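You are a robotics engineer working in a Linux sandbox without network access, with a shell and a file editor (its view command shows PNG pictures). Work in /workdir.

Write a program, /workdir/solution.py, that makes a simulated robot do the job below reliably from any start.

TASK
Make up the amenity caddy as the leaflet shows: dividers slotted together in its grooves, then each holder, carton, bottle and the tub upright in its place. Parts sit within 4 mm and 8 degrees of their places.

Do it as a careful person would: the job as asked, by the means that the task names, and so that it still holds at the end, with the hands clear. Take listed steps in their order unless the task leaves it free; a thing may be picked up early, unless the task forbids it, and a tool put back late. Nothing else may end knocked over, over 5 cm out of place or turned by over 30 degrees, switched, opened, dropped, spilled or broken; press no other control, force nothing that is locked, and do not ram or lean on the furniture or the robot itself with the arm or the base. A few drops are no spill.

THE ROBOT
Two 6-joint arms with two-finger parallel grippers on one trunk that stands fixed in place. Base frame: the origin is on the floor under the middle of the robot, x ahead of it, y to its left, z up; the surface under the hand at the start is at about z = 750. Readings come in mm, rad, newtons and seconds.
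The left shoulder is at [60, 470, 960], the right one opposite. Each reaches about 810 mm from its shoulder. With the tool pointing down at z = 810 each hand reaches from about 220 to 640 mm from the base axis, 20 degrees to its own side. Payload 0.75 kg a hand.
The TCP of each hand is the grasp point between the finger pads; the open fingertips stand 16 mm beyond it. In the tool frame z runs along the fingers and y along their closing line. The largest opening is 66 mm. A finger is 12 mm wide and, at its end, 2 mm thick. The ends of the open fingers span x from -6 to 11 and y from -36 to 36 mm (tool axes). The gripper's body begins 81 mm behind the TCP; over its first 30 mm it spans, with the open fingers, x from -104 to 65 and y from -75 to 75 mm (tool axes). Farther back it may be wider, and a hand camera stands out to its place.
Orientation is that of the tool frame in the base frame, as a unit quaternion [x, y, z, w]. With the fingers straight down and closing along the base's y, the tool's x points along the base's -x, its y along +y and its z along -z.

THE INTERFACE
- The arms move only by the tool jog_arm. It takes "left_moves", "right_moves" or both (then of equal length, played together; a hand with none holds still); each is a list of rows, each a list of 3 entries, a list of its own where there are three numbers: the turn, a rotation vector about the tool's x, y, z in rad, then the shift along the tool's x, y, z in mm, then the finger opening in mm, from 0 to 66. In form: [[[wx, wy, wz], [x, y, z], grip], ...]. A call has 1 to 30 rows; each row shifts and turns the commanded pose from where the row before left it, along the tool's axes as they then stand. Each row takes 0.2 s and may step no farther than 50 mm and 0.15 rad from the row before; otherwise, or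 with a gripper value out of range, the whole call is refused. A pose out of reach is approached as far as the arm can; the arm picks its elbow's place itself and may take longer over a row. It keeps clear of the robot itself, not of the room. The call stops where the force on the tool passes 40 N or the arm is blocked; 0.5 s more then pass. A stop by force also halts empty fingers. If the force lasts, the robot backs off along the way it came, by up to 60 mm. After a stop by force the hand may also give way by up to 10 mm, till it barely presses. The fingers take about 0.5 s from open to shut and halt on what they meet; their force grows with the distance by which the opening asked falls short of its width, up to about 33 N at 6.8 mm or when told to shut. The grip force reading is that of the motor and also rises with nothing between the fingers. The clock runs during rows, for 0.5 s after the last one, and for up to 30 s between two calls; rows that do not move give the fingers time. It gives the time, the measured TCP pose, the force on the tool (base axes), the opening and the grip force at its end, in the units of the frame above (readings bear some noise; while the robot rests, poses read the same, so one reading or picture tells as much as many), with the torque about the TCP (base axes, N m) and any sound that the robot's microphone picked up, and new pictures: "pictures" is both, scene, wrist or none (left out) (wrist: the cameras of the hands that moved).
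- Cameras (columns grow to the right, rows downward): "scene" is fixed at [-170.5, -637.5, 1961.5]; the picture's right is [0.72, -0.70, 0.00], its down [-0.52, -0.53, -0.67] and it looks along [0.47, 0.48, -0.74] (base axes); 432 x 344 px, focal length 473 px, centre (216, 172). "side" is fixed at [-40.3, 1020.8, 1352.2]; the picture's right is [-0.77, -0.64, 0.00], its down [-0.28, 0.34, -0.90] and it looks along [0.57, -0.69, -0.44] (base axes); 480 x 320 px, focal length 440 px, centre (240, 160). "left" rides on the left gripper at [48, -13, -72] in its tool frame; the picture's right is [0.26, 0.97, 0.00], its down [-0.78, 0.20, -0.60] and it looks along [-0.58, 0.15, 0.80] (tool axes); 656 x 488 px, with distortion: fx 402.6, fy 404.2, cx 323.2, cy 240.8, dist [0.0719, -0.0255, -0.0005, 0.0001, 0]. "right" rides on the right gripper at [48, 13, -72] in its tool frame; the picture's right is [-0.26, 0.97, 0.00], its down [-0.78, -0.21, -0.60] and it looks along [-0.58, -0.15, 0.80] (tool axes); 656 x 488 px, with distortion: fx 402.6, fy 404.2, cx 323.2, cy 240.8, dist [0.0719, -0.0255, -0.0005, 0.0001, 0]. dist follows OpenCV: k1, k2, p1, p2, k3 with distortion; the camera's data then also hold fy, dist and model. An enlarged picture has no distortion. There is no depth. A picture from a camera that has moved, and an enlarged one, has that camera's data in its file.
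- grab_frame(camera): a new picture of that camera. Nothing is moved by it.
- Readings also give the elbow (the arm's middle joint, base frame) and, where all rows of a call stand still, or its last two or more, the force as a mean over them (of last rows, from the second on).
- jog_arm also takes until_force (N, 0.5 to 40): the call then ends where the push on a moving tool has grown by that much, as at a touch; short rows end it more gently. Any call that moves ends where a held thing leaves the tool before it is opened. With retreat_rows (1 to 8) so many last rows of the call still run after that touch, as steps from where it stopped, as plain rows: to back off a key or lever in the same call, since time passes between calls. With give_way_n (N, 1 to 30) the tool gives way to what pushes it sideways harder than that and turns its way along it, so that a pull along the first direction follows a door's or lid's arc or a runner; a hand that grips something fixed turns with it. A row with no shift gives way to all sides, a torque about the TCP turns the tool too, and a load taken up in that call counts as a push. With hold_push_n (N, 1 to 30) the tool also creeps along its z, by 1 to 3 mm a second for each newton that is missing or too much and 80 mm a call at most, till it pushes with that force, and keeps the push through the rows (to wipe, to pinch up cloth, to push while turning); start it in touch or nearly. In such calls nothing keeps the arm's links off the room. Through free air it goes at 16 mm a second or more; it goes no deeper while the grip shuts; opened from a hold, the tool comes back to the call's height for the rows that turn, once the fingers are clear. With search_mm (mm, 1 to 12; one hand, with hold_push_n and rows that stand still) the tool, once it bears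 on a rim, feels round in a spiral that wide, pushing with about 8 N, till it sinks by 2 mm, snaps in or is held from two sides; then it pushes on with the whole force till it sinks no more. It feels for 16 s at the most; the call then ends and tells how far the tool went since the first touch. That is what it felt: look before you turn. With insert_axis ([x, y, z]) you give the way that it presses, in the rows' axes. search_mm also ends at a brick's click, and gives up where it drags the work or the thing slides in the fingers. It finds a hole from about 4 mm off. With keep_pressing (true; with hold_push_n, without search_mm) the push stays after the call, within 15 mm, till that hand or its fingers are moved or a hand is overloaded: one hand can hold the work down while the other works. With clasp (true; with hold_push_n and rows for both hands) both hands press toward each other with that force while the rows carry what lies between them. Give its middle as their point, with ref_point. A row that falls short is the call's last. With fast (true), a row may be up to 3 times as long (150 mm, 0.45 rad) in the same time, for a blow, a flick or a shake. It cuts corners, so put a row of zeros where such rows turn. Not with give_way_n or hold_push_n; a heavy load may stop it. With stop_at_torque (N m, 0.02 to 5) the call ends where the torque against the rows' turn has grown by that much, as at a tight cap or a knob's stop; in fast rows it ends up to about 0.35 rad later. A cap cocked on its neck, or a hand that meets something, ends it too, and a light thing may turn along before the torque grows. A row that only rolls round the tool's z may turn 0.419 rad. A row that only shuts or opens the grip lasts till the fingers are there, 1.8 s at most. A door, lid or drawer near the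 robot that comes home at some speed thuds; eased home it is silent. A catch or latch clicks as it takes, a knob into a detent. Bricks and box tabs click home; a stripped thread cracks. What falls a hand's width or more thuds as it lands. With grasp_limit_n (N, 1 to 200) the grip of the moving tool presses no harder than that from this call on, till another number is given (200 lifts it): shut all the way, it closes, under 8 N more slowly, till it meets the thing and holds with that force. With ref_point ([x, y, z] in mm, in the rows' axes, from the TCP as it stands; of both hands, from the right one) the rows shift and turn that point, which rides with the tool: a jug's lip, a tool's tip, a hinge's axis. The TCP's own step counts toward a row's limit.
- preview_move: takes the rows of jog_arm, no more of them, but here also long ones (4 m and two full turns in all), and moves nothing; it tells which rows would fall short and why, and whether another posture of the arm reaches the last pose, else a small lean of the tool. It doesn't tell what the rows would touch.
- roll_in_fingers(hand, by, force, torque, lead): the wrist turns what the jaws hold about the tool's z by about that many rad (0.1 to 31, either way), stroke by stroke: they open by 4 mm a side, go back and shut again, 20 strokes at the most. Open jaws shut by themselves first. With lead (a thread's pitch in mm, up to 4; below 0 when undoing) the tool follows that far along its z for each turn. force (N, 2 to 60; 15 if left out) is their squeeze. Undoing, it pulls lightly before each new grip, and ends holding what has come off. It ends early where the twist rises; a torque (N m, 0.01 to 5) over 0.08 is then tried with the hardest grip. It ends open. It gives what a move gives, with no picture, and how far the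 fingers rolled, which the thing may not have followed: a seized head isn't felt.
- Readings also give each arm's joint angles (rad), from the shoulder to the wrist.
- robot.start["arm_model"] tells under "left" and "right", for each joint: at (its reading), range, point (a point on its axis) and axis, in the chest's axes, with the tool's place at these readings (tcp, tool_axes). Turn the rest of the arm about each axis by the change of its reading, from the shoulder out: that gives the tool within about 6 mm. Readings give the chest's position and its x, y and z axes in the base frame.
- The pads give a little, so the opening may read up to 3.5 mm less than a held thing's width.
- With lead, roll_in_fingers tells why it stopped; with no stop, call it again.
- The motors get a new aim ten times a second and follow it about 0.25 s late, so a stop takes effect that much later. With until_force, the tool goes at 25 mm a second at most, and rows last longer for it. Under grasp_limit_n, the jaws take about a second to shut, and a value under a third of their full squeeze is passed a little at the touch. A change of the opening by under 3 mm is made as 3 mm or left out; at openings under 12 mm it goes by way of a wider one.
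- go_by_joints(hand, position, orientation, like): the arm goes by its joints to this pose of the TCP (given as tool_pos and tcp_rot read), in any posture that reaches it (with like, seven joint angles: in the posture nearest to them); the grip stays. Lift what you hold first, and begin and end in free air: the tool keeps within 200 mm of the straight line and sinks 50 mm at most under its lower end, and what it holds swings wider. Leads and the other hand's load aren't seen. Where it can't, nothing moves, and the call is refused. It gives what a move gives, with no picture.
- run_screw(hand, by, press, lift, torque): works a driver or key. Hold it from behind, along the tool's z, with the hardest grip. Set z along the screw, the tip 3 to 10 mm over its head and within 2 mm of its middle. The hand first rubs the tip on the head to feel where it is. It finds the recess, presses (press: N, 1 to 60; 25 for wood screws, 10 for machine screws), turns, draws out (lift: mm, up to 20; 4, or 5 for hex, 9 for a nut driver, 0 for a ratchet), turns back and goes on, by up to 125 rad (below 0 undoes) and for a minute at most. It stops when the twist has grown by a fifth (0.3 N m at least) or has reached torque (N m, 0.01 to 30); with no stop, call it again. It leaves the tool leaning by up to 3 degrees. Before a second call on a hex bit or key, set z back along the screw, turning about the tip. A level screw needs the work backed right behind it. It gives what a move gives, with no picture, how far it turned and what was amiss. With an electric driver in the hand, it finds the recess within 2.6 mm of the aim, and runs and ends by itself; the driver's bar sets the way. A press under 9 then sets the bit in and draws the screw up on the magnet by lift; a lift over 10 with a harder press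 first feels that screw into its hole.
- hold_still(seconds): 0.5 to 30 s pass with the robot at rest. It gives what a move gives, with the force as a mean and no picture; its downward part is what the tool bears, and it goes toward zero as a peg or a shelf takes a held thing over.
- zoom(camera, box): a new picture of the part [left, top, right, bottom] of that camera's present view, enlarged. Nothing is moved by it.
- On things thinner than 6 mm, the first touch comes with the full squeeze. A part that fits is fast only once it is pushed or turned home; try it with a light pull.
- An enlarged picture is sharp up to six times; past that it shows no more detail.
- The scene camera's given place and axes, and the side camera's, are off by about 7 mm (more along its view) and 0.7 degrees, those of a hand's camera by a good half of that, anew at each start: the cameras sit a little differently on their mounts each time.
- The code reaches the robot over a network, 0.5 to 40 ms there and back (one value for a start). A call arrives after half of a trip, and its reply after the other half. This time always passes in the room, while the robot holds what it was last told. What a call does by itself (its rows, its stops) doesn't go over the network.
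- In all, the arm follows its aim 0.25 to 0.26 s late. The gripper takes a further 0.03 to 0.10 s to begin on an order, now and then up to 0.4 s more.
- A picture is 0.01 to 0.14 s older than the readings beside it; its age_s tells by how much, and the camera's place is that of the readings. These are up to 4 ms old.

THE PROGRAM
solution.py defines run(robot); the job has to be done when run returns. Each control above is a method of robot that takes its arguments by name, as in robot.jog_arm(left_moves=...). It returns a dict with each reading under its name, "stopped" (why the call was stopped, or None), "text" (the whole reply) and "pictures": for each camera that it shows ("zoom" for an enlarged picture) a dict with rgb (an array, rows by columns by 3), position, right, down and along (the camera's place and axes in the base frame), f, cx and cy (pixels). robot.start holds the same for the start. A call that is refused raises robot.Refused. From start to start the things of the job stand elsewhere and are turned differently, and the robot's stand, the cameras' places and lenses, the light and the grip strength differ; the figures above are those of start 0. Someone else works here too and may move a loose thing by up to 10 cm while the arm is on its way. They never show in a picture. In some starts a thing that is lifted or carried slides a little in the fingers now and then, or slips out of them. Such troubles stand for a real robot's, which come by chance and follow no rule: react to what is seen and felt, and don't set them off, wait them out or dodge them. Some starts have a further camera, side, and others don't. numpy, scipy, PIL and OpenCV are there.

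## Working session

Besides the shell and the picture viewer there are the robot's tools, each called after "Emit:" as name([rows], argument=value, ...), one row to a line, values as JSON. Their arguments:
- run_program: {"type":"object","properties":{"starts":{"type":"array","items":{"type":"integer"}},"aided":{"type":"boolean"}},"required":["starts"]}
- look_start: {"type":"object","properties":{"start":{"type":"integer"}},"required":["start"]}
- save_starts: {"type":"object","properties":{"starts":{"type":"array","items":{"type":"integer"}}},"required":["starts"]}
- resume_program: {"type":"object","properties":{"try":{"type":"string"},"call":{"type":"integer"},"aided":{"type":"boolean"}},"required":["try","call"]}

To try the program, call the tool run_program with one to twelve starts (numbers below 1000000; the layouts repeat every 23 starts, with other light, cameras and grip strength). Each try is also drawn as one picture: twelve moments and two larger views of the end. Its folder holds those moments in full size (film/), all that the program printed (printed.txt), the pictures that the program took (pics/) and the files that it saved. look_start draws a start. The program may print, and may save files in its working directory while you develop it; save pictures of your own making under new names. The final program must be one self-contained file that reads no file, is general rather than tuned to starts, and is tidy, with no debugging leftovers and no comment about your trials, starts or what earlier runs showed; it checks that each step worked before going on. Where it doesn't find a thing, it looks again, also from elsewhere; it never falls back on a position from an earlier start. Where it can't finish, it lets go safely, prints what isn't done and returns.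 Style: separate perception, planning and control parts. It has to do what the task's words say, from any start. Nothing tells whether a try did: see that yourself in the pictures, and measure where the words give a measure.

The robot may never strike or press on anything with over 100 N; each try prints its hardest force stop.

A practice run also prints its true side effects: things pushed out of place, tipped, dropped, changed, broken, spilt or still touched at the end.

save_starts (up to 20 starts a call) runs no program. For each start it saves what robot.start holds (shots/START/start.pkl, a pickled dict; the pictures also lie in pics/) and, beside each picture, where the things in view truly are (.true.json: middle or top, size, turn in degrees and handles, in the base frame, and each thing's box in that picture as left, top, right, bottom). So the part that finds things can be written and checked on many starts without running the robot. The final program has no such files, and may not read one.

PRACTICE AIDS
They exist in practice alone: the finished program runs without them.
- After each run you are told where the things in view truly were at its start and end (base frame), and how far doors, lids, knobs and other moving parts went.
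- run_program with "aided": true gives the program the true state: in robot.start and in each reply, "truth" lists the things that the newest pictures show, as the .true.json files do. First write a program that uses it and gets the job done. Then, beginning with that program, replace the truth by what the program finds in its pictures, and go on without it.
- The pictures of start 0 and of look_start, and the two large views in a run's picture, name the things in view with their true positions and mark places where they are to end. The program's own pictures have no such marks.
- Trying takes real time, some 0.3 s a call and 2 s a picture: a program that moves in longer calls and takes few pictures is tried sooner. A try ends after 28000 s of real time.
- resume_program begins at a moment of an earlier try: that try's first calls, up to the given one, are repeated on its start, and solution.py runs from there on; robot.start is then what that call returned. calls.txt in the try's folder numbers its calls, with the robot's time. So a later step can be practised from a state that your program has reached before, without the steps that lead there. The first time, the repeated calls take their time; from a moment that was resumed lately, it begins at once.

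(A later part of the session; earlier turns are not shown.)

```bash
cd /workdir && cat src/g_job.py
```

```text
# ======================================================================================
# The job
# ======================================================================================

SEARCH_ORDER = sorted(THINGS, key=lambda name: (name in DIVIDERS, name not in PARTS))
SWEEP = [np.array([x, y]) for x in (500.0, 300.0) for y in np.arange(-480.0, 481, 160)]


class Stuck(Exception):
    """The job can't go on."""


class Lookout:
    """Finding things with the hands' cameras, and keeping track of those that get moved."""

    def __init__(self, rig):
        self.rig, self.belief = rig, rig.belief
        self.last_seen = {}

    def inspect(self, spot, distance, wanted=(), turn=0.0, hands=None):
        """Look at a spot from above, and search the picture for wanted and lost things. Gives the look's verdicts."""
        rig, belief = self.rig, self.belief
        for hand in hands or sorted(HANDS, key=lambda hand: -SIDES[hand] * spot[1]):
            if not belief.load(hand):
                rig.rest(other_hand(hand))
                tool = plan_overview(belief, hand, np.array([*spot[:2], TABLE + 30]), distance, turn * SIDES[hand])
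                if tool is not None:
                    break
        else:
            return {}
        rig.arms[hand].grip = WIDEST
        rig.travel(hand, tool)
        seen = rig.look(hand)
        for name in belief.loose():
            if seen.get(name) is False:
                self.lose(name)
            elif seen.get(name) and name in belief.facing:
                belief.reconsider(rig.views[hand], hand, name)
        for name in SEARCH_ORDER:
            if name not in belief.poses and (name in wanted or name in self.last_seen):
                belief.search(rig.views[hand], hand, name, may_have_fallen=name in self.last_seen)
        self.last_seen.update({name: belief.pose(name)[:2, 3] for name in belief.loose()})
        return seen

    def lose(self, name):
        self.last_seen[name] = self.belief.pose(name)[:2, 3]
        self.belief.forget(name)

    def find(self, names, guess):
        """Look until a second picture has confirmed each of these things: about a guess first, then all over.

        Only a tray can be done without.
        """
        belief, confirmed, doubts = self.belief, set(), Counter()
        spots = [None] * 4 + sorted(SWEEP, key=lambda spot: np.linalg.norm(spot - guess))
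        for turn in itertools.cycle(np.array([0, -25, 20, -50]) * DEG):
            confirmed &= set(belief.known())
            fresh = [name for name in names if belief.knows(name) and name not in confirmed and doubts[name] < 3]
            missing = [name for name in names if not belief.knows(name)]
            if fresh:
                doubts.update(fresh)
                spot, distance = np.mean([self.last_seen[name] for name in fresh], axis=0), 450
            elif missing and spots:
                spot, distance = spots.pop(0), 500
                if spot is None:
                    spot = np.mean([self.last_seen[name] for name in names if name in self.last_seen] or [guess], 0)
            else:
                break
            seen = self.inspect(spot, distance, names, turn)
            confirmed |= {name for name in seen if seen[name]}
        if set(missing) - set(TRAYS):
            raise Stuck('did not find the ' + ', '.join(missing))
        for name in missing:
            self.last_seen.pop(name, None)

    def find_lost(self):
        while lost := [name for name in SEARCH_ORDER if name in self.last_seen and name not in self.belief.poses]:
            self.find(lost[:1], self.last_seen[lost[0]])

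    def look_over(self, name, distance=410, turn=-25 * DEG, hands=None):
        """Look at a thing's place from afar, then find whatever has gone. Gives the look's verdicts."""
        seen = self.inspect(self.belief.pose(name)[:2, 3], distance, (), turn, hands)
        self.find_lost()
        return seen

    def study(self, name):
        """Look at a toppled part from several sides, which tells its top from its foot and how it leans."""
        hand, looks = HANDS[self.last_seen[name][1] < 0], []
        for turn in np.array([-90, 40, -20]) * DEG:
            self.look_over(name, 300, turn, [hand])
            looks.append((self.rig.views[hand], self.belief.surroundings(name)))
        if name in DIVIDERS:
            self.belief.retilt(looks, name)
            self.belief.observe(self.rig.views[hand], hand, name)

    def survey(self):
        """Find the trays with their parts, and the caddy; each hand sees the caddy, so that both agree on it."""
        self.rig.move({hand: [RESTS[hand]] for hand in HANDS})
        for hand, tray in zip(HANDS, TRAYS):
            stock = [name for name in PARTS if TRAY_OF[name] == tray]
            self.find(stock + [tray], np.array([500, 40 + 290 * SIDES[hand]]))
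            between = np.mean([self.last_seen[name] for name in stock], axis=0) - (0, 290 * SIDES[hand])
            self.inspect(self.last_seen.get('caddy', between), 410, ['caddy'], -30 * DEG, [hand])
        self.last_seen.setdefault('caddy', between)
        self.find_lost()

    def missing_from_caddy(self, names):
        """Look into the caddy from several sides. Gives those of these parts that the pictures show to be gone."""
        suspects, denials = set(names), Counter()
        for turn, hand in itertools.product(np.array([-40, 10]) * DEG, HANDS):
            seen = self.look_over('caddy', 330, turn, [hand]) if suspects else {}
            suspects -= {name for name in seen if seen[name]}
            denials.update(name for name in seen if seen[name] is False)
        return [name for name in names if name in suspects and denials[name] > 1]


class Job:
    """The steps of the job, each checked before the next."""

    def __init__(self, robot):
        self.rig = Rig(robot)
        self.belief, self.lookout = self.rig.belief, Lookout(self.rig)
        self.grasps, self.seated = {}, set()

    def take_hold(self, name, grasp, wary):
        """Close a hand on a thing, after looking at it on the way down. True if the fingers have it.

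        A wary hand also stays away if a thing nearby isn't where it was.
        """
        rig, belief, hand = self.rig, self.belief, grasp.hand
        closing = (belief.pose(name) @ grasp.hold)[:3, 1]
        up = unit(Z - closing[2] * closing)

        def over(height):
            return shifted(belief.pose(name) @ grasp.hold, up * height)

        def in_order(seen):
            strays = [other for other in belief.loose() if seen.get(other) is False
                      and np.linalg.norm((belief.pose(other) - over(0))[:2, 3]) < 150]
            return not (wary and strays) and fits_in(belief, hand, over(0), grasp.width, name, grasp.margin)

        back = -over(0)[:3, 2] if over(0)[2, 0] < 0 else up
        rig.arms[hand].grip = WIDEST
        rig.travel(hand, shifted(over(grasp.depth + 10), 40 * back))
        first = rig.look(hand, [name])
        if first[name] is False or not in_order(first):
            return False
        rig.arms[hand].grip = grasp.opening
        rig.move({hand: [over(grasp.depth + 8)]}, 2 * GENTLE)
        second = rig.look(hand, [name])[name]
        if second is False or not (first[name] or second) or not in_order({}):
            return False
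        rig.settle(hand, over(grasp.depth + 6), 1.5)
        rig.move({hand: [over(0)]}, GENTLE, free=False)
        if np.linalg.norm(rig.miss(hand, over(0))) > 7:
            return False
        rig.settle(hand, over(0), 1.5, 2)
        held = inverse(belief.pose(hand)) @ belief.pose(name)
        if not max(grasp.width - 6, 1.4) < rig.grip(hand, 0, SQUEEZES.get(THINGS[name][0], 200)) < grasp.width + 2:
            rig.grip(hand, grasp.opening)
            return False
        if name in PARTS:
            belief.put(name, shifted(inverse(grasp.hold), (held - inverse(grasp.hold))[:3, 3] * (1, 0, 1)), SLID, hand)
            belief.loosen(name, belief.play(name))
            self.grasps[hand] = grasp
        return True

    def put_down(self, hand):
        """Stand a held part on the bare table. One that has swivelled too far rights itself as it touches."""
        rig, belief, name, grasp = self.rig, self.belief, self.belief.load(hand), self.grasps[hand]
        rig.rest(other_hand(hand))
        for hold in (inverse(belief.poses[name]), grasp.hold):
            place = plan_parking(belief, hand, name, hold, grasp.width)
            if place is not None:
                break
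        else:
            raise Stuck('no room to put down the ' + name)
        rig.travel(hand, shifted(place @ hold, 25 * Z))
        rig.move({hand: [shifted(place @ hold, -4 * Z)]}, GENTLE / 2, free=False)
        rig.relax(hand)
        belief.put(name, place, STANDING)
        rig.grip(hand, grasp.opening)
        rig.rise(hand, grasp.depth + 40, GENTLE)

    def caddy_follows(self, hand, hold):
        """Take the caddy to have moved along with a hand."""
        pose = self.belief.pose(hand) @ inverse(hold)
        self.belief.put('caddy', upright((*pose[:2, 3], TABLE), yaw_of(pose)), STANDING)

    def draw_caddy_near(self):
        """Drag the empty caddy by its leading wall to where both arms reach all of it, as far as there is a way."""
        rig, belief = self.rig, self.belief
        for _ in range(8):
            goal = plan_drawing_near(belief)
            grasp = goal is not None and plan_haul(belief, goal)
            if not grasp:
                return
            rig.rest(other_hand(grasp.hand))
            if self.take_hold('caddy', grasp, wary=False):
                rig.drag(grasp.hand, goal @ grasp.hold)
                self.caddy_follows(grasp.hand, grasp.hold)
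                rig.grip(grasp.hand, grasp.opening)
            rig.rise(grasp.hand, 50)
            self.lookout.look_over('caddy', 330, -50 * DEG, [grasp.hand])

    def shove(self, goal, hand, hold):
        """Slide the full caddy to a goal with the open fingertips. True if a picture then shows where it is."""
        rig, belief = self.rig, self.belief
        way = unit((goal - belief.pose('caddy'))[:3, 3])

        def ready():
            return shifted(belief.pose('caddy') @ hold, -STAND_OFF * way)

        if np.linalg.norm(rig.miss(hand, ready())) > 30:
            rig.rest(other_hand(hand))
            rig.arms[hand].grip = WIDEST
            rig.travel(hand, shifted(ready(), 50 * Z))
            if not rig.look(hand, ['caddy'])['caddy']:
                return False
            rig.settle(hand, shifted(ready(), 25 * Z), 2)
        rig.move({hand: [ready()]}, GENTLE)
        rig.drag(hand, goal @ hold)
        self.caddy_follows(hand, hold)
        rig.move({hand: [ready()]}, GENTLE)
        return rig.look(hand, ['caddy'])['caddy']

    def push_caddy_back(self, home):
        for _ in range(10):
            goal = plan_pushing_back(self.belief, home)
            way = goal is not None and plan_shove(self.belief, goal)
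            if not way:
                break
            if not self.shove(goal, *way):
                self.lookout.look_over('caddy')
        if np.linalg.norm(self.belief.pose('caddy')[:2, 3] - home) > 45:
            raise Stuck('no way to slide the caddy back to where it stood')

    def hand_over(self, name, lift):
        """Have the other hand take a lifted part by its top. Gives its grasp, or lays the part back and gives None."""
        rig, belief, giver = self.rig, self.belief, lift.hand
        start = belief.pose(giver)
        rig.rest(other_hand(giver))
        rig.travel(giver, plan_meeting(belief, giver, name, lift.hold)[0])
        for _ in range(3):
            belief.loosen(name, belief.play(name))
            rig.look(giver, [name])
            grasp = plan_grasp(belief, name, 3)
            if grasp and self.take_hold(name, grasp, wary=False):
                rig.grip(giver, lift.opening)
                rig.move({giver: [belief.pose(giver) @ frame(place=-100 * Z)]}, 2 * GENTLE)
                rig.rest(giver)
                return grasp
            rig.rise(other_hand(giver), 60)
        rig.rest(other_hand(giver))
        rig.travel(giver, start)
        rig.move({giver: [shifted(start, -22 * Z)]}, GENTLE, free=False)
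        self.lookout.lose(name)
        rig.grip(giver, lift.opening)
        return None

    def fetch(self, name):
        """Pick a part up by its top; a toppled one may have to be lifted by its side first. Gives the grasp."""
        belief, lifts = self.belief, []
        for attempt in range(7):
            self.lookout.find_lost()
            if not belief.stands(name):
                self.lookout.study(name)
            grasp = plan_grasp(belief, name, 4.5 if attempt < 2 else 2.5)
            if not grasp and not belief.stands(name) and (grasp := plan_lift(belief, name, lifts)):
                lifts.append(grasp)
            if grasp and self.take_hold(name, grasp, wary=attempt == 0):
                self.rig.rise(grasp.hand, 25, GENTLE)
                if grasp := self.hand_over(name, grasp) if lifts and grasp is lifts[-1] else grasp:
                    return grasp
                continue
            if grasp:
                self.rig.rise(grasp.hand, 50)
            self.lookout.look_over(name, turn=-25 * DEG * (attempt % 3))
        raise Stuck('could not pick up the ' + name)

    def install(self, name):
        """Bring a part to its place, starting over where it slips away or doesn't go in."""
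        for _ in range(5):
            try:
                grasp = self.fetch(name)
                if Insertion(self.rig, self.lookout, name, grasp).run():
                    self.seated.add(name)
                    return
                if self.belief.load(grasp.hand):
                    self.put_down(grasp.hand)
            except Slipped:
                self.lookout.lose(name)
        raise Stuck('could not seat the ' + name)

    def fill(self):
        """Put the parts in in the leaflet's order, look them over, and bring back any that has left."""
        for name in PLACES:
            self.install(name)
        for name in self.lookout.missing_from_caddy(list(PLACES)):
            self.seated.remove(name)
            self.lookout.lose(name)
            self.install(name)

    def let_go(self):
        """Stand down whatever is held, and take the hands away."""
        for hand in HANDS:
            if name := self.belief.load(hand):
                with contextlib.suppress(Slipped, Stuck):
                    self.put_down(hand)
                if self.belief.load(hand):
                    self.belief.forget(name)
        self.rig.rest(*HANDS)


class Insertion:
    """Setting one held part into its place, under the eyes of both hands.

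    The part swivels between the pads at the slightest catch, so only pictures can tell that it is in.
    """

    def __init__(self, rig, lookout, name, grasp):
        self.rig, self.belief, self.lookout = rig, rig.belief, lookout
        self.name, self.grasp, self.hand = name, grasp, grasp.hand
        self.parent, self.shape = PLACES[name][0], THINGS[name][0]
        self.mouth = THINGS[self.parent][0].size[2] - PLACES[name][1][2, 3]
        self.setting, self.viewpoints = None, []

    def plan(self):
        """Choose how to set the part in as it is now held. False if there is no way."""
        belief = self.belief
        cost, self.setting = plan_setting(belief, self.hand, self.name, inverse(belief.poses[self.name]),
                                          self.grasp.width, Room(belief.bodies(but=[self.name])), 1.0)
        return np.isfinite(cost)

    def above(self, height):
        """The part's pose at a height above its seat."""
        return shifted(self.belief.pose(self.parent) @ self.setting.seat, Z * height)

    def tool(self, height):
        return self.above(height) @ inverse(self.belief.poses[self.name])

    def heights(self):
        """How high the points of the part's foot are above its seat."""
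        return carry(inverse(self.above(0)) @ self.belief.pose(self.name), self.shape.foot)[:, 2]

    def watch(self, touched=False):
        """Look with both cameras. Gives those of the part, its parent and the caddy that either of them confirms."""
        wanted = list(dict.fromkeys(['caddy', self.parent, self.name]))
        for name in wanted if touched else ():
            self.belief.loosen(name, self.belief.play(name) / (1 if name == self.name else 30))
        looks = [self.rig.look(hand, wanted) for hand in (other_hand(self.hand), self.hand)]
        return {name for name in wanted if any(seen[name] for seen in looks)}

    def approach(self):
        """Bring the part over its place. True once the cameras have seen both as expected."""
        rig, belief, hand, watcher = self.rig, self.belief, self.hand, other_hand(self.hand)
        for _ in range(4):
            if not self.plan():
                return False
            viewpoint = plan_watch(belief, rig.views, hand, self.name, self.above(self.mouth + 4), self.viewpoints)
            if viewpoint is not None:
                self.viewpoints.append(viewpoint)
                rig.travel(watcher, viewpoint)
            planned = self.tool(self.mouth)
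            rig.travel(hand, planned, steps=2)
            seen = self.watch()
            if 'caddy' not in seen:
                self.lookout.look_over('caddy')
                continue
            if self.name in DIVIDERS:
                belief.reconsider(rig.views[watcher], watcher, self.name)
            if self.name not in seen:
                belief.observe(rig.views[watcher], watcher, self.name, 0.7, 8)
            elif np.linalg.norm(twist_between(planned, self.tool(self.mouth)) * (100, 100, 100, 1, 1, 1)) < 35:
                rig.move({hand: [self.tool(self.heights().mean()), self.tool(self.mouth + 5)]}, 1.5 * GENTLE)
                self.watch()
                return True
        return False

    def workable(self):
        """Whether the arm can still put the part in as it has swivelled."""
        return fits_in(self.belief, self.hand, self.tool(self.setting.short + 3), self.grasp.width, self.name, -1)

    def enter(self):
        """Get the whole foot past the rim."""
        rig, hand, mouth = self.rig, self.hand, self.mouth
        for attempt in range(6):
            if not self.workable():
                break
            rig.settle(hand, self.tool(mouth + 2.5), 1.0, 2)
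            rig.stir(hand, self.tool(mouth - 6), 1.2 + 0.3 * min(attempt, 4))
            if self.name in self.watch(touched=True) and self.heights().max() < mouth - 2.5:
                return True
            rig.rise(hand, mouth + 3 - self.heights().min(), GENTLE)
        return False

    def sink(self, height):
        """Go down in short steps, stirring where the part hangs or is hidden. True if it gets down to that height."""
        rig, hand, aim = self.rig, self.hand, height - 3 * (height == self.setting.short)
        for attempt in range(5):
            before = np.inf
            while height + 1.2 < self.heights().mean() < before - 3:
                before = self.heights().mean()
                rig.move({hand: [self.tool(max(before - 8, aim))]}, GENTLE / 2, free=False)
            rig.relax(hand)
            seen = self.name in self.watch(touched=True)
            if self.heights().max() < height + 3 and (seen or attempt > 0):
                return True
            if self.heights().max() > self.mouth - 2 or not self.workable():
                break
            rig.stir(hand, self.tool(self.heights().mean() - 4), 1.6 + 0.3 * attempt)
        return False

    def lower(self):
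        """A divider jams easily, so it is looked at on the way down too."""
        return all(map(self.sink, (21, 11, 0) if self.name in DIVIDERS else (self.setting.short,)))

    def release(self):
        """Let go and look. True if the part sits in its place."""
        rig, belief, name, fall = self.rig, self.belief, self.name, self.heights().min()
        left_at = inverse(belief.pose(self.parent)) @ shifted(belief.pose(name), -Z * fall)
        belief.put(name, left_at, spread(2 * DEG, (1, 1, 1 + abs(fall) / 2)), self.parent)
        rig.grip(self.hand, max(self.setting.opening, 14))
        rig.rise(self.hand, self.grasp.depth + 30)
        if name not in self.watch() and self.lookout.missing_from_caddy([name]):
            self.lookout.lose(name)
            return False
        if self.heights().max() > 3.5:
            return False
        belief.put(name, PLACES[name][1], spread(0.5 * DEG, (0.8, 0.8, 0.3)), self.parent)
        return True

    def run(self):
        """True if the part sits in its place; otherwise it may still be in the hand."""
        try:
            for _ in range(3):
                if not self.approach():
                    break
                if self.enter() and self.lower():
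                    return self.release()
                self.rig.rise(self.hand, self.mouth + 10 - self.heights().min(), GENTLE)
                self.belief.loosen(self.name, self.belief.play(self.name))
        except Slipped:
            if np.linalg.norm((self.belief.pose(self.name) - self.above(0))[:2, 3]) > 8:
                raise
            return self.release()
        return False


def run(robot):
    job = Job(robot)
    try:
        job.lookout.survey()
        home = job.lookout.last_seen['caddy']
        job.draw_caddy_near()
        job.fill()
        job.push_caddy_back(home)
    except (Stuck, robot.Refused) as trouble:
        missing = [name for name in PLACES if name not in job.seated]
        print(f'Not done: {trouble}. Parts not in their places:', ', '.join(missing) or 'none')
    job.let_go()
```

```bash
cd /workdir && cat src/e_planning.py
```

```text
# ======================================================================================
# Planning: where parts belong, how to hold them, where to look from and which way to go
# ======================================================================================

BACK_ROW, FRONT_ROW, COLUMNS = 20.25, -29.75, (-73.75, 14.5, 88.25)


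def in_caddy(x, y, yaw=0.0):
    return 'caddy', upright((x, y, CADDY_FLOOR), yaw)


def in_holder(name, bore):
    return name, upright((BORES[bore], 0, BORE_FLOOR))


# The leaflet's steps. Each names its parts, what they sit in and their poses there.
LEAFLET = [
    {'long divider': in_caddy(0, LONG_GROOVE)},
    {'first short divider': in_caddy(SHORT_GROOVES[0], 0, 90 * DEG),
     'second short divider': in_caddy(SHORT_GROOVES[1], 0, 90 * DEG)},
    {'first holder': in_caddy(COLUMNS[0], BACK_ROW), 'second holder': in_caddy(COLUMNS[1], BACK_ROW)},
    {'tub': in_caddy(COLUMNS[2], BACK_ROW)},
    {'soap': in_caddy(COLUMNS[2], FRONT_ROW), 'shower cap': in_caddy(COLUMNS[1], FRONT_ROW),
     'dental kit': in_caddy(COLUMNS[0], FRONT_ROW)},
    {'shampoo': in_holder('first holder', 0), 'conditioner': in_holder('first holder', 1),
     'shower gel': in_holder('second holder', 0), 'lotion': in_holder('second holder', 1)},
]
PLACES = {name: place for step in LEAFLET for name, place in step.items()}

# shape: the fingertips' depths below its top and their offsets along it, the best first
PINCHES = {
    LONG_DIVIDER: ((16,), (0, 14, -14, 30, -50)),
    SHORT_DIVIDER: ((16, 12), (12, 18, 25, 32, -30, -37)),
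    HOLDER: ((11.5,), (0, -10, 10)),
    TUB: ((24, 18, 12), (0,)),
    LARGE_CARTON: ((20, 15, 11), (0, -12, 12)),
    SMALL_CARTON: ((20, 15, 11), (0, -7, 7)),
    BOTTLE: ((32, 26), (0,)),
}
SQUEEZES = {LARGE_CARTON: 12, SMALL_CARTON: 12, TUB: 16, BOTTLE: 22}
RESTS = {hand: frame(tool_rotation(-20 * DEG * side), (330, 330 * side, 980)) for hand, side in SIDES.items()}
LEANS = np.array([0, 10, -10, 20, -20, 30, -30, 40, -40]) * DEG
GRIPPER_BALLS = np.array([(0, 0, -8, 40), (0, -40, -58, 34), (0, 40, -58, 34), (0, -48, -95, 38), (0, 48, -95, 38),
                          (48, 0, -88, 34), (-70, 0, -116, 50), (0, 0, -150, 50), (0, 0, -200, 50)], float)

STAND_OFF, SHOVE = 7.0, 130.0

# margin is the clearance that the fingers need; below zero they may rest on what the thing lies on.
Grasp = namedtuple('Grasp', 'hand hold width depth opening margin', defaults=[1.5])
Setting = namedtuple('Setting', 'seat short opening')


def platform_gap(tool, opening):
    """How far a gripper is from the robot's own platform."""
    gripper = gripper_shape(round(opening))
    beyond = np.maximum(carry(tool, gripper.corners)[:, ::2] - (PLATFORM_EDGE, PLATFORM_TOP), 0)
    edge = np.array([PLATFORM_EDGE, tool[1, 3], PLATFORM_TOP]) + np.outer(np.linspace(-150, 150, 31), Y)
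    return min(np.linalg.norm(beyond, axis=1).min(), gripper.distance(carry(inverse(tool), edge)).min())


def strain(hand, reading, opening=WIDEST, spare=1):
    """How awkward a pose is for an arm: 0 where it is easy, inf where it hasn't that much to spare for corrections."""
    span, joints = np.linalg.norm(stretch(hand, reading)), joints_for(hand, reading)
    forearm, wrist, roll = np.abs(joints[3:])
    gap = platform_gap(reading, opening) if reading[0, 3] < 400 else np.inf
    if spare > min((span - 220) / 20, (600 - span) / 10, (1.19 - joints[1]) / 0.05, (1.9 - forearm) / 0.2,
                   (wrist - 0.2) / 0.1, (2.13 - wrist) / 0.08, (2.9 - roll) / 0.2, (gap - 4) / 6):
        return np.inf
    return ((max(span - 520, 0) / 35) ** 2 + (max(32 - gap, 0) / 7) ** 2 + 2 * max(0.6 - wrist, 0)
            + max(roll - 1.8, 0) * (1 + 8 * max(wrist - 1.5, 0)))


def arm_balls(hand, tool):
    """Balls (x, y, z, radius) that cover an arm from its elbow on."""
    elbow, wrist, _ = arm_links(hand, joints_for(hand, tool))
    return np.r_[np.c_[carry(tool, GRIPPER_BALLS[:, :3]), GRIPPER_BALLS[:, 3]],
                 np.c_[np.linspace(elbow, wrist, 6), np.full(6, 45)]]


def gap_between(balls, others):
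    return (np.linalg.norm(balls[:, None, :3] - others[:, :3], axis=2) - balls[:, 3:] - others[:, 3]).min()


@functools.lru_cache(None)
def outline(shape):
    return np.r_[edge_points(shape, 1000 * Z, 2.5)[0], shape.corners]


class Room:
    """The table and the bodies that a gripper has to keep clear of."""

    FAR = 30.0

    def __init__(self, bodies):
        self.bodies = bodies + [PLATFORM]
        self.points = np.concatenate([carry(body.pose, outline(body.shape)) for body in self.bodies])

    def clearance(self, tool, opening):
        gripper = gripper_shape(round(opening))
        local, corners = carry(inverse(tool), self.points), carry(tool, gripper.corners)
        local = local[(np.abs(local - gripper.centre) < gripper.extent + self.FAR).all(1)]
        gaps = [gripper.distance(local).min(initial=self.FAR), corners[:, 2].min() - TABLE]
        for body in self.bodies:
            local = carry(inverse(body.pose), corners)
            if (np.abs(local - body.shape.centre) < body.shape.extent + self.FAR).all(1).any():
                gaps.append(body.shape.distance(local).min())
        return min(gaps)

    def gap_around(self, shape, pose):
        """How much room the foot of an upright thing has to its sides."""
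        local = carry(inverse(pose), self.points[::3]) * (1, 1, 0) + shape.centre
        return shape.hull.distance(local).min()

    def height_along(self, start, end, width):
        """How high things stand within that width of a way."""
        way, points = (end - start)[:2], self.points[:, :2] - start[:2]
        share = np.clip(points @ way / (way @ way + 1e-6), 0, 1)
        near = np.linalg.norm(points - np.outer(share, way), axis=1) < width
        return self.points[near & (self.points[:, 0] > PLATFORM_EDGE + 1), 2].max(initial=TABLE + 45)


def turns_of(shape):
    """The turns about its own upright axis that leave a thing as it was."""
    return [upright((0, 0, 0), yaw) for yaw in np.arange(0, 2 * np.pi - 0.01, shape.period or 15 * DEG)]


def pinch(tips, heading, lean):
    """The tool's pose with the middle of its fingertips at this point."""
    rotation = tool_rotation(heading, lean)
    return frame(rotation, tips - rotation @ FINGERTIP)


def holds_of(shape):
    """Ways to hold a thing from above: the tool's pose in its frame, the width, the depth and how poor a way it is."""
    depths, offsets = PINCHES[shape]
    length, width, height = shape.size
    sides = [(0.0, width)] + [(np.pi, width)] * (shape.period > np.pi)
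    sides += [(np.pi / 2, length)] if width < length < WIDEST - 10 else []
    for (heading, across), depth, offset, lean in itertools.product(sides, depths, offsets, LEANS):
        tips = spin(Z * heading)[:, 0] * offset if across == length else X * offset
        poor = (lean / 0.45) ** 2 + 0.1 * (depths[0] - depth) + 0.04 * (abs(offset) - abs(offsets[0]))
        yield pinch(tips + Z * (height - depth), heading, lean), across, depth, poor


def best_turn(belief, hand, room, poses, hold, width, rise, needed, wanted):
    """Of a thing's equal poses the one that suits a hold best: its cost, its index and the fingers' clearance."""
    tools = [pose @ hold for pose in poses]
    strains = [max(strain(hand, belief.as_read(hand, shifted(tool, Z * z))) for z in (0, rise)) for tool in tools]
    strains = [value + 0.05 * abs(joints_for(hand, tool)[5]) for value, tool in zip(strains, tools)]
    best = np.inf, 0, 0
    for index in np.argsort(strains):
        if strains[index] >= best[0]:
            break
        clearance = room.clearance(tools[index], width)
        if clearance >= needed:
            best = min(best, (strains[index] + 6 * (max(wanted - clearance, 0) / wanted) ** 2, index, clearance))
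    return best


def plan_setting(belief, hand, name, hold, width, room, needed):
    """How to set a part into its place with this hold, and the cost of it.

    Where the fingers have no room to follow it all the way down, they let it slide the last bit.
    """
    parent, seat = PLACES[name]
    seats = [seat @ turn for turn in turns_of(THINGS[name][0])]
    for short in (0,) if name in DIVIDERS else (0, 8, 16):
        poses = [shifted(belief.pose(parent) @ seat, Z * (short + 3)) for seat in seats]
        cost, index, clearance = best_turn(belief, hand, room, poses, hold, width, 80 - short, needed, 9)
        if np.isfinite(cost):
            break
    return cost + short / 2, Setting(seats[index], short, min(width + np.clip(clearance, 6, 12), WIDEST))


def plan_grasp(belief, name, needed):
    """The hand and the hold that serve best both to pick a part up, with the clearance needed, and to set it in."""
    shape, pose = THINGS[name][0], belief.pose(name)
    room, turns = Room(belief.bodies(but=[name])), np.array(turns_of(shape))
    around = Room(belief.bodies(but=[name]) + [belief.veil(hand) for hand in HANDS if belief.load(hand)])
    best, best_cost = None, np.inf
    for hold, width, depth, poor in sorted(holds_of(shape), key=lambda way: way[3]):
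        for hand in itertools.filterfalse(belief.load, HANDS):
            if poor >= best_cost:
                return best
            cost, index, clearance = best_turn(belief, hand, around, pose @ turns, hold, width, 110, needed, 14)
            if poor + cost < best_cost:
                cost += plan_setting(belief, hand, name, hold, width, room, 2.5)[0]
            if poor + cost < best_cost:
                opening = min(width + np.clip(clearance, 10, 24), WIDEST)
                best, best_cost = Grasp(hand, turns[index] @ hold, width, depth, opening), poor + cost
    return best


def side_holds_of(shape, pose):
    """Ways to hold a toppled thing by its upper side, clear of where another hand takes it: as in holds_of."""
    up = pose[2, :3] * (1, 1, 0)
    up = unit(up * (np.abs(up) == np.abs(up).max()) if shape.period else up)
    across = np.cross(Z, up)
    thickness, breadth = np.linalg.norm(shape.size * (up, across), axis=1)
    if breadth < WIDEST - 10:
        closing, width, offsets = across, breadth, np.array([0.25, 0.35]) * shape.size[2]
    else:
        closing, width, offsets = Z, shape.size[2], np.array([0.25, -0.25, 0.37, -0.37]) * breadth
    lying, depth = frame(np.c_[np.cross(closing, up), closing, up], shape.centre), min(thickness + 0.5, 21)
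    for offset, heading, lean in itertools.product(offsets, (0, np.pi), LEANS[:3 if depth < 8 else 7]):
        yield lying @ pinch(X * offset + Z * (thickness / 2 - depth), heading, lean), width, depth, (lean / 0.3) ** 2


def plan_meeting(belief, hand, name, hold):
    """The tool's pose in which a hand holds a toppled part out, nearly upright, for the other; and its cost."""
    taker, top = other_hand(hand), Z * THINGS[name][0].size[2]
    side_behind = spin(Z * -np.arctan2(hold[1, 2], hold[0, 2]))
    best, best_cost = None, np.inf
    for heading, tilt, x, y in itertools.product((30, 50, 70, 90), (25, 35, 45), (330, 390), (0, 80)):
        rotation = spin(-Z * SIDES[hand] * heading * DEG) @ spin(Y * tilt * DEG) @ side_behind
        place = frame(rotation, (x, y * SIDES[hand], TABLE + 180))
        cost = strain(hand, place @ hold, spare=2) + tilt / 30 + min(
            strain(taker, place @ pinch(top, turn, 0), spare=2) for turn in (0, np.pi))
        if cost < best_cost:
            best, best_cost = place @ hold, cost
    return best, best_cost


def plan_lift(belief, name, tried):
    """A grasp that lifts a toppled part so that it can be handed over, rather not where one was tried. Or None."""
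    pose, room = belief.pose(name), Room(belief.bodies(but=[name]))
    best, best_cost = None, np.inf
    for (hold, width, depth, poor), hand in itertools.product(side_holds_of(THINGS[name][0], pose), HANDS):
        opening = min(width + 14, WIDEST)
        clearance = room.clearance(shifted(pose @ hold, 6 * Z), opening)
        cost = (poor + max(8 - clearance, 0) + 10 * sum(np.linalg.norm((hold - old.hold)[:3, 3]) < 8 for old in tried)
                + max(strain(hand, belief.as_read(hand, shifted(pose @ hold, Z * z))) for z in (0, 80)))
        if cost < best_cost and clearance > -1:
            cost += plan_meeting(belief, hand, name, hold)[1]
            if cost < best_cost:
                best, best_cost = Grasp(hand, hold, width, depth, opening, -6), cost
    return best


def fits_in(belief, hand, tool, opening, name, needed):
    """Whether an arm can take a pose at a thing, with the clearance needed from all the others."""
    return (np.isfinite(strain(hand, belief.as_read(hand, tool), opening, spare=0))
            and Room(belief.bodies(but=[name])).clearance(tool, opening) >= needed)


def plan_parking(belief, hand, name, hold, width):
    """A pose on the strip of table in front of the trays in which a held part can be stood, or None."""
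    shape, room = THINGS[name][0], Room(belief.bodies(but=[name]))
    poses = [upright((x, y, TABLE), yaw) for x in (240, 270, 300, 330) for y in range(-440, 441, 40)
             for yaw in np.arange(4) * np.pi / 2]
    poses = [pose for pose in poses
             if not belief.covers(TRAYS + ['caddy'], pose[:3, 3]) and room.gap_around(shape, pose) > 25]
    cost, index, _ = best_turn(belief, hand, room, poses, hold, width, 80, 5, 20)
    return poses[index] if np.isfinite(cost) else None


def next_stop(belief, places):
    """The caddy's pose, squared up, toward the first of these places that it can slide nearer to. None if to none.

    A place is x, y and how near is near enough.
    """
    start, room = belief.pose('caddy'), Room([belief.body(name) for name in belief.loose() if name != 'caddy'])
    least = min(room.gap_around(CADDY, start) - 1, 3)
    for x, y, tolerance in places:
        way = twist_between(start, squared(upright((x, y, TABLE), yaw_of(start))))
        stops = [nudged(start, way * share) for share in np.linspace(0, 1, 40)]
        stop = list(itertools.takewhile(lambda pose: room.gap_around(CADDY, pose) > least, stops))[-1]
        if np.linalg.norm((stop - start)[:2, 3]) > tolerance:
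            return squared(stop)
    return None


def plan_drawing_near(belief):
    """The caddy's next stop on its way out in front of the trays, and then in between the arms."""
    x, y = belief.pose('caddy')[:2, 3]
    beside = [tray for tray in TRAYS if belief.knows(tray) and abs(y) > 35 and y * belief.pose(tray)[1, 3] < 0]
    fronts = [carry(belief.pose(tray), THINGS[tray][0].corners)[:, 0].min() for tray in beside]
    near = np.clip(min([x] + [front - CADDY_SIZE[1] / 2 - 10 for front in fronts]), 290, 310)
    return next_stop(belief, [(near, y, 8), (near, 0, 35)])


def plan_pushing_back(belief, home):
    """The caddy's next stop, a short way off, on its way sideways into its lane between the trays and then home."""
    x, y = belief.pose('caddy')[:2, 3]
    aside = [(x, np.clip(home[1], y - SHOVE, y + SHOVE), 20)] if x < 340 else []
    return next_stop(belief, aside + [(min(home[0] - 8, x + SHOVE), home[1], 22)])


def plan_haul(belief, goal):
    """A grasp on the wall that leads when the empty caddy is dragged to a goal. None if there is none."""
    pose, room = belief.pose('caddy'), Room(belief.bodies(but=['caddy']))
    way = (goal[:3, 3] - pose[:3, 3]) @ pose[:3, :3]
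    axis, depth, opening = np.abs(way[:2]).argmax(), 22, 32
    tips = np.eye(3)[axis] * np.sign(way[axis]) * (CADDY_SIZE[axis] - CADDY_WALL) / 2 + Z * (CADDY_SIZE[2] - depth)
    best, best_cost = None, np.inf
    for hand, turn, lean in itertools.product(HANDS, (0, np.pi), LEANS):
        hold = pinch(tips, turn + np.pi / 2 * (axis == 0), lean)
        tools = [shifted(place @ hold, Z * z) for place in (pose, goal) for z in (0, 70)]
        cost = (lean / 0.45) ** 2 + max(strain(hand, belief.as_read(hand, tool), opening) for tool in tools)
        if cost < best_cost and min(room.clearance(tool, opening) for tool in tools) > 5:
            best, best_cost = Grasp(hand, hold, CADDY_WALL, depth, opening), cost
    return best


def plan_shove(belief, goal):
    """A hand, and its tool's pose in the caddy's frame with the open fingertips just short of the trailing wall."""
    pose, room = belief.pose('caddy'), Room(belief.bodies(but=['caddy']))
    way = (goal[:3, 3] - pose[:3, 3]) @ pose[:3, :3]
    axis = np.abs(way[:2]).argmax()
    ahead = np.eye(3)[axis] * np.sign(way[axis])
    best, best_cost = None, np.inf
    for hand, lean in itertools.product(HANDS, np.array([-4, 0, 4, 8, 12, 16, 20, 30, 40]) * DEG):
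        reach, depth = 5 + 14 * np.tan(max(21 * DEG - lean, 0)), 14
        tips = Z * (CADDY_SIZE[2] - depth) - ahead * (CADDY_SIZE[axis] / 2 + reach)
        hold = pinch(tips, np.arctan2(ahead[1], ahead[0]), lean)
        tools = [shifted(pose @ hold, pose[:3, :3] @ ahead * -STAND_OFF), goal @ hold]
        clearance = room.clearance(tools[0], WIDEST)
        cost = ((lean - 20 * DEG) / 0.3) ** 2 + max(12 - clearance, 0) + max(
            strain(hand, belief.as_read(hand, shifted(tool, Z * z))) for tool in tools for z in (0, 50))
        if cost < best_cost and clearance > 0:
            best, best_cost = (hand, hold), cost
    return best


def route(belief, hand, goal):
    """Tool poses that lead straight up, across above everything and straight down to a goal."""
    start, load = belief.pose(hand), belief.load(hand)
    corners = gripper_shape(round(WIDEST)).corners
    width = 70.0
    if load:
        held = carry(belief.poses[load], THINGS[load][0].corners)
        corners, width = np.r_[corners, held], max(width, np.linalg.norm(held[:, :2], axis=1).max() + 25)
    level = Room(belief.bodies(but=[load])).height_along(start[:3, 3], goal[:3, 3], width) + 25
    return [shifted(tool, Z * max(level - carry(tool, corners)[:, 2].min(), 0)) for tool in (start, goal)] + [goal]


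def passage(hand, start, goal, pace):
    """Joint angles, row by row, for a straight way that begins and ends gently; pace is in mm a row."""
    first, last = joints_for(hand, start), joints_for(hand, goal)
    length = max(np.linalg.norm(goal[:3, 3] - start[:3, 3]), 180 * np.abs(last - first)[3:].max())
    count = int(1.5 * length / pace) + 1
    path = []
    for share in (1 - np.cos(np.arange(1, count + 1) * np.pi / count)) / 2:
        rotation = tool_at(hand, first + share * (last - first))[:3, :3]
        path.append(joints_for(hand, frame(rotation, start[:3, 3] + share * (goal[:3, 3] - start[:3, 3]))))
    return path


def swept_balls(hand, tools):
    """Balls that cover an arm on its way through these tool poses."""
    ways = [joints for start, goal in zip(tools, tools[1:]) for joints in passage(hand, start, goal, 90)]
    return np.concatenate([arm_balls(hand, tool) for tool in [tools[0]] + [tool_at(hand, j) for j in ways]])


def viewpoints(belief, hand, target, distances, headings, leans, through):
    """Reachable tool poses, with their strain, whose camera sees the target past this point of the tool."""
    ray = unit(through - CAMERA_PLACES[hand])
    for distance, heading, lean in itertools.product(distances, headings, leans):
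        rotation = tool_rotation(heading, lean)
        tool = frame(rotation, target - rotation @ (CAMERA_PLACES[hand] + distance * ray))
        cost = strain(hand, belief.as_read(hand, tool))
        if np.isfinite(cost):
            yield tool, cost


def passes_other_arm(belief, hand, goal):
    other = arm_balls(other_hand(hand), belief.pose(other_hand(hand)))
    return gap_between(swept_balls(hand, [belief.pose(hand)] + route(belief, hand, goal)), other) > 5


def clear_way(belief, hand, tool, room, busy):
    """Whether a hand can go to this pose without coming near the things or the balls of the other arm."""
    return (gap_between(arm_balls(hand, tool), busy) > 20 and room.clearance(tool, WIDEST) >= Room.FAR
            and passes_other_arm(belief, hand, tool))


def plan_overview(belief, hand, target, distance, heading):
    """A pose from which the camera has a spot just beyond its fingertips, about from that side, or None."""
    room, busy = Room(belief.bodies()), arm_balls(other_hand(hand), belief.pose(other_hand(hand)))
    options = [(cost + np.linalg.norm(turn_of(tool[:3, :3] @ tool_rotation(heading, 10 * DEG).T)) * 4, tool)
               for tool, cost in viewpoints(belief, hand, target, [distance], heading + np.arange(-6, 7) * 15 * DEG,
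                                            LEANS[:7], np.array([8.0, 0, 16]))]
    options.sort(key=lambda option: option[0])
    return next((tool for _, tool in options if clear_way(belief, hand, tool, room, busy)), None)


def relative_doubt(view, bodies, veils, pivot):
    """The covariance that one picture leaves between the first two bodies."""
    doubt = np.zeros((6, 6))
    for index in (0, 1):
        edges = trace(view, bodies[index], bodies[:index] + bodies[index + 1:] + veils, pivot)
        information = (edges.slopes.T * edges.weights) @ edges.slopes * edge_weight(edges) / 4
        doubt += np.linalg.inv(information + np.linalg.inv(spread(5 * DEG, 10)))
    return doubt


def plan_watch(belief, views, hand, name, entering, tried):
    """Where, rather than at poses tried, the other hand's camera adds most to this hand's own as its load goes in."""
    watcher, parent, (shape, paint) = other_hand(hand), PLACES[name][0], THINGS[name]
    tool, foot = entering @ inverse(belief.poses[name]), entering[:3, 3]
    bodies = [Body(shape, paint, entering, 0), belief.body(parent)] + belief.bodies(but=[name, parent] + TRAYS)

    def knowledge(who, pose):
        views[who].pose = pose @ belief.poses[who, 'camera']
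        veils = [belief.veil(hand, tool), belief.veil(who, pose), PLATFORM]
        return np.linalg.inv(relative_doubt(views[who], bodies, veils, foot))

    room, own = Room(belief.bodies(but=[name])), knowledge(hand, tool)
    busy = swept_balls(hand, [belief.pose(hand)] + route(belief, hand, tool) + [shifted(tool, -40 * Z)])
    busy = np.r_[busy, np.c_[carry(entering, shape.corners[::3]), np.full(len(shape.corners[::3]), 10)]]
    weights = np.array([20, 20, shape.size[0] / 2 * (shape.period > 0), 1, 1, 0.5]) ** 2

    def blindness(pose):
        doubt = weights @ np.diag(np.linalg.inv(own + knowledge(watcher, pose)))
        return 40 * doubt ** 0.25 + 10 * any(np.linalg.norm((pose - other)[:3, 3]) < 90 for other in tried)

    options = [(cost + blindness(pose), pose)
               for pose, cost in viewpoints(belief, watcher, foot, (210, 260, 320), np.arange(-9, 10) * 20 * DEG,
                                            np.array([10, 30]) * DEG, np.array([6.0, 0, 16]))
               if cost < 3 and gap_between(arm_balls(watcher, pose), busy) > 20]
    options.sort(key=lambda option: option[0])
    return next((pose for _, pose in options if clear_way(belief, watcher, pose, room, busy)), None)
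```

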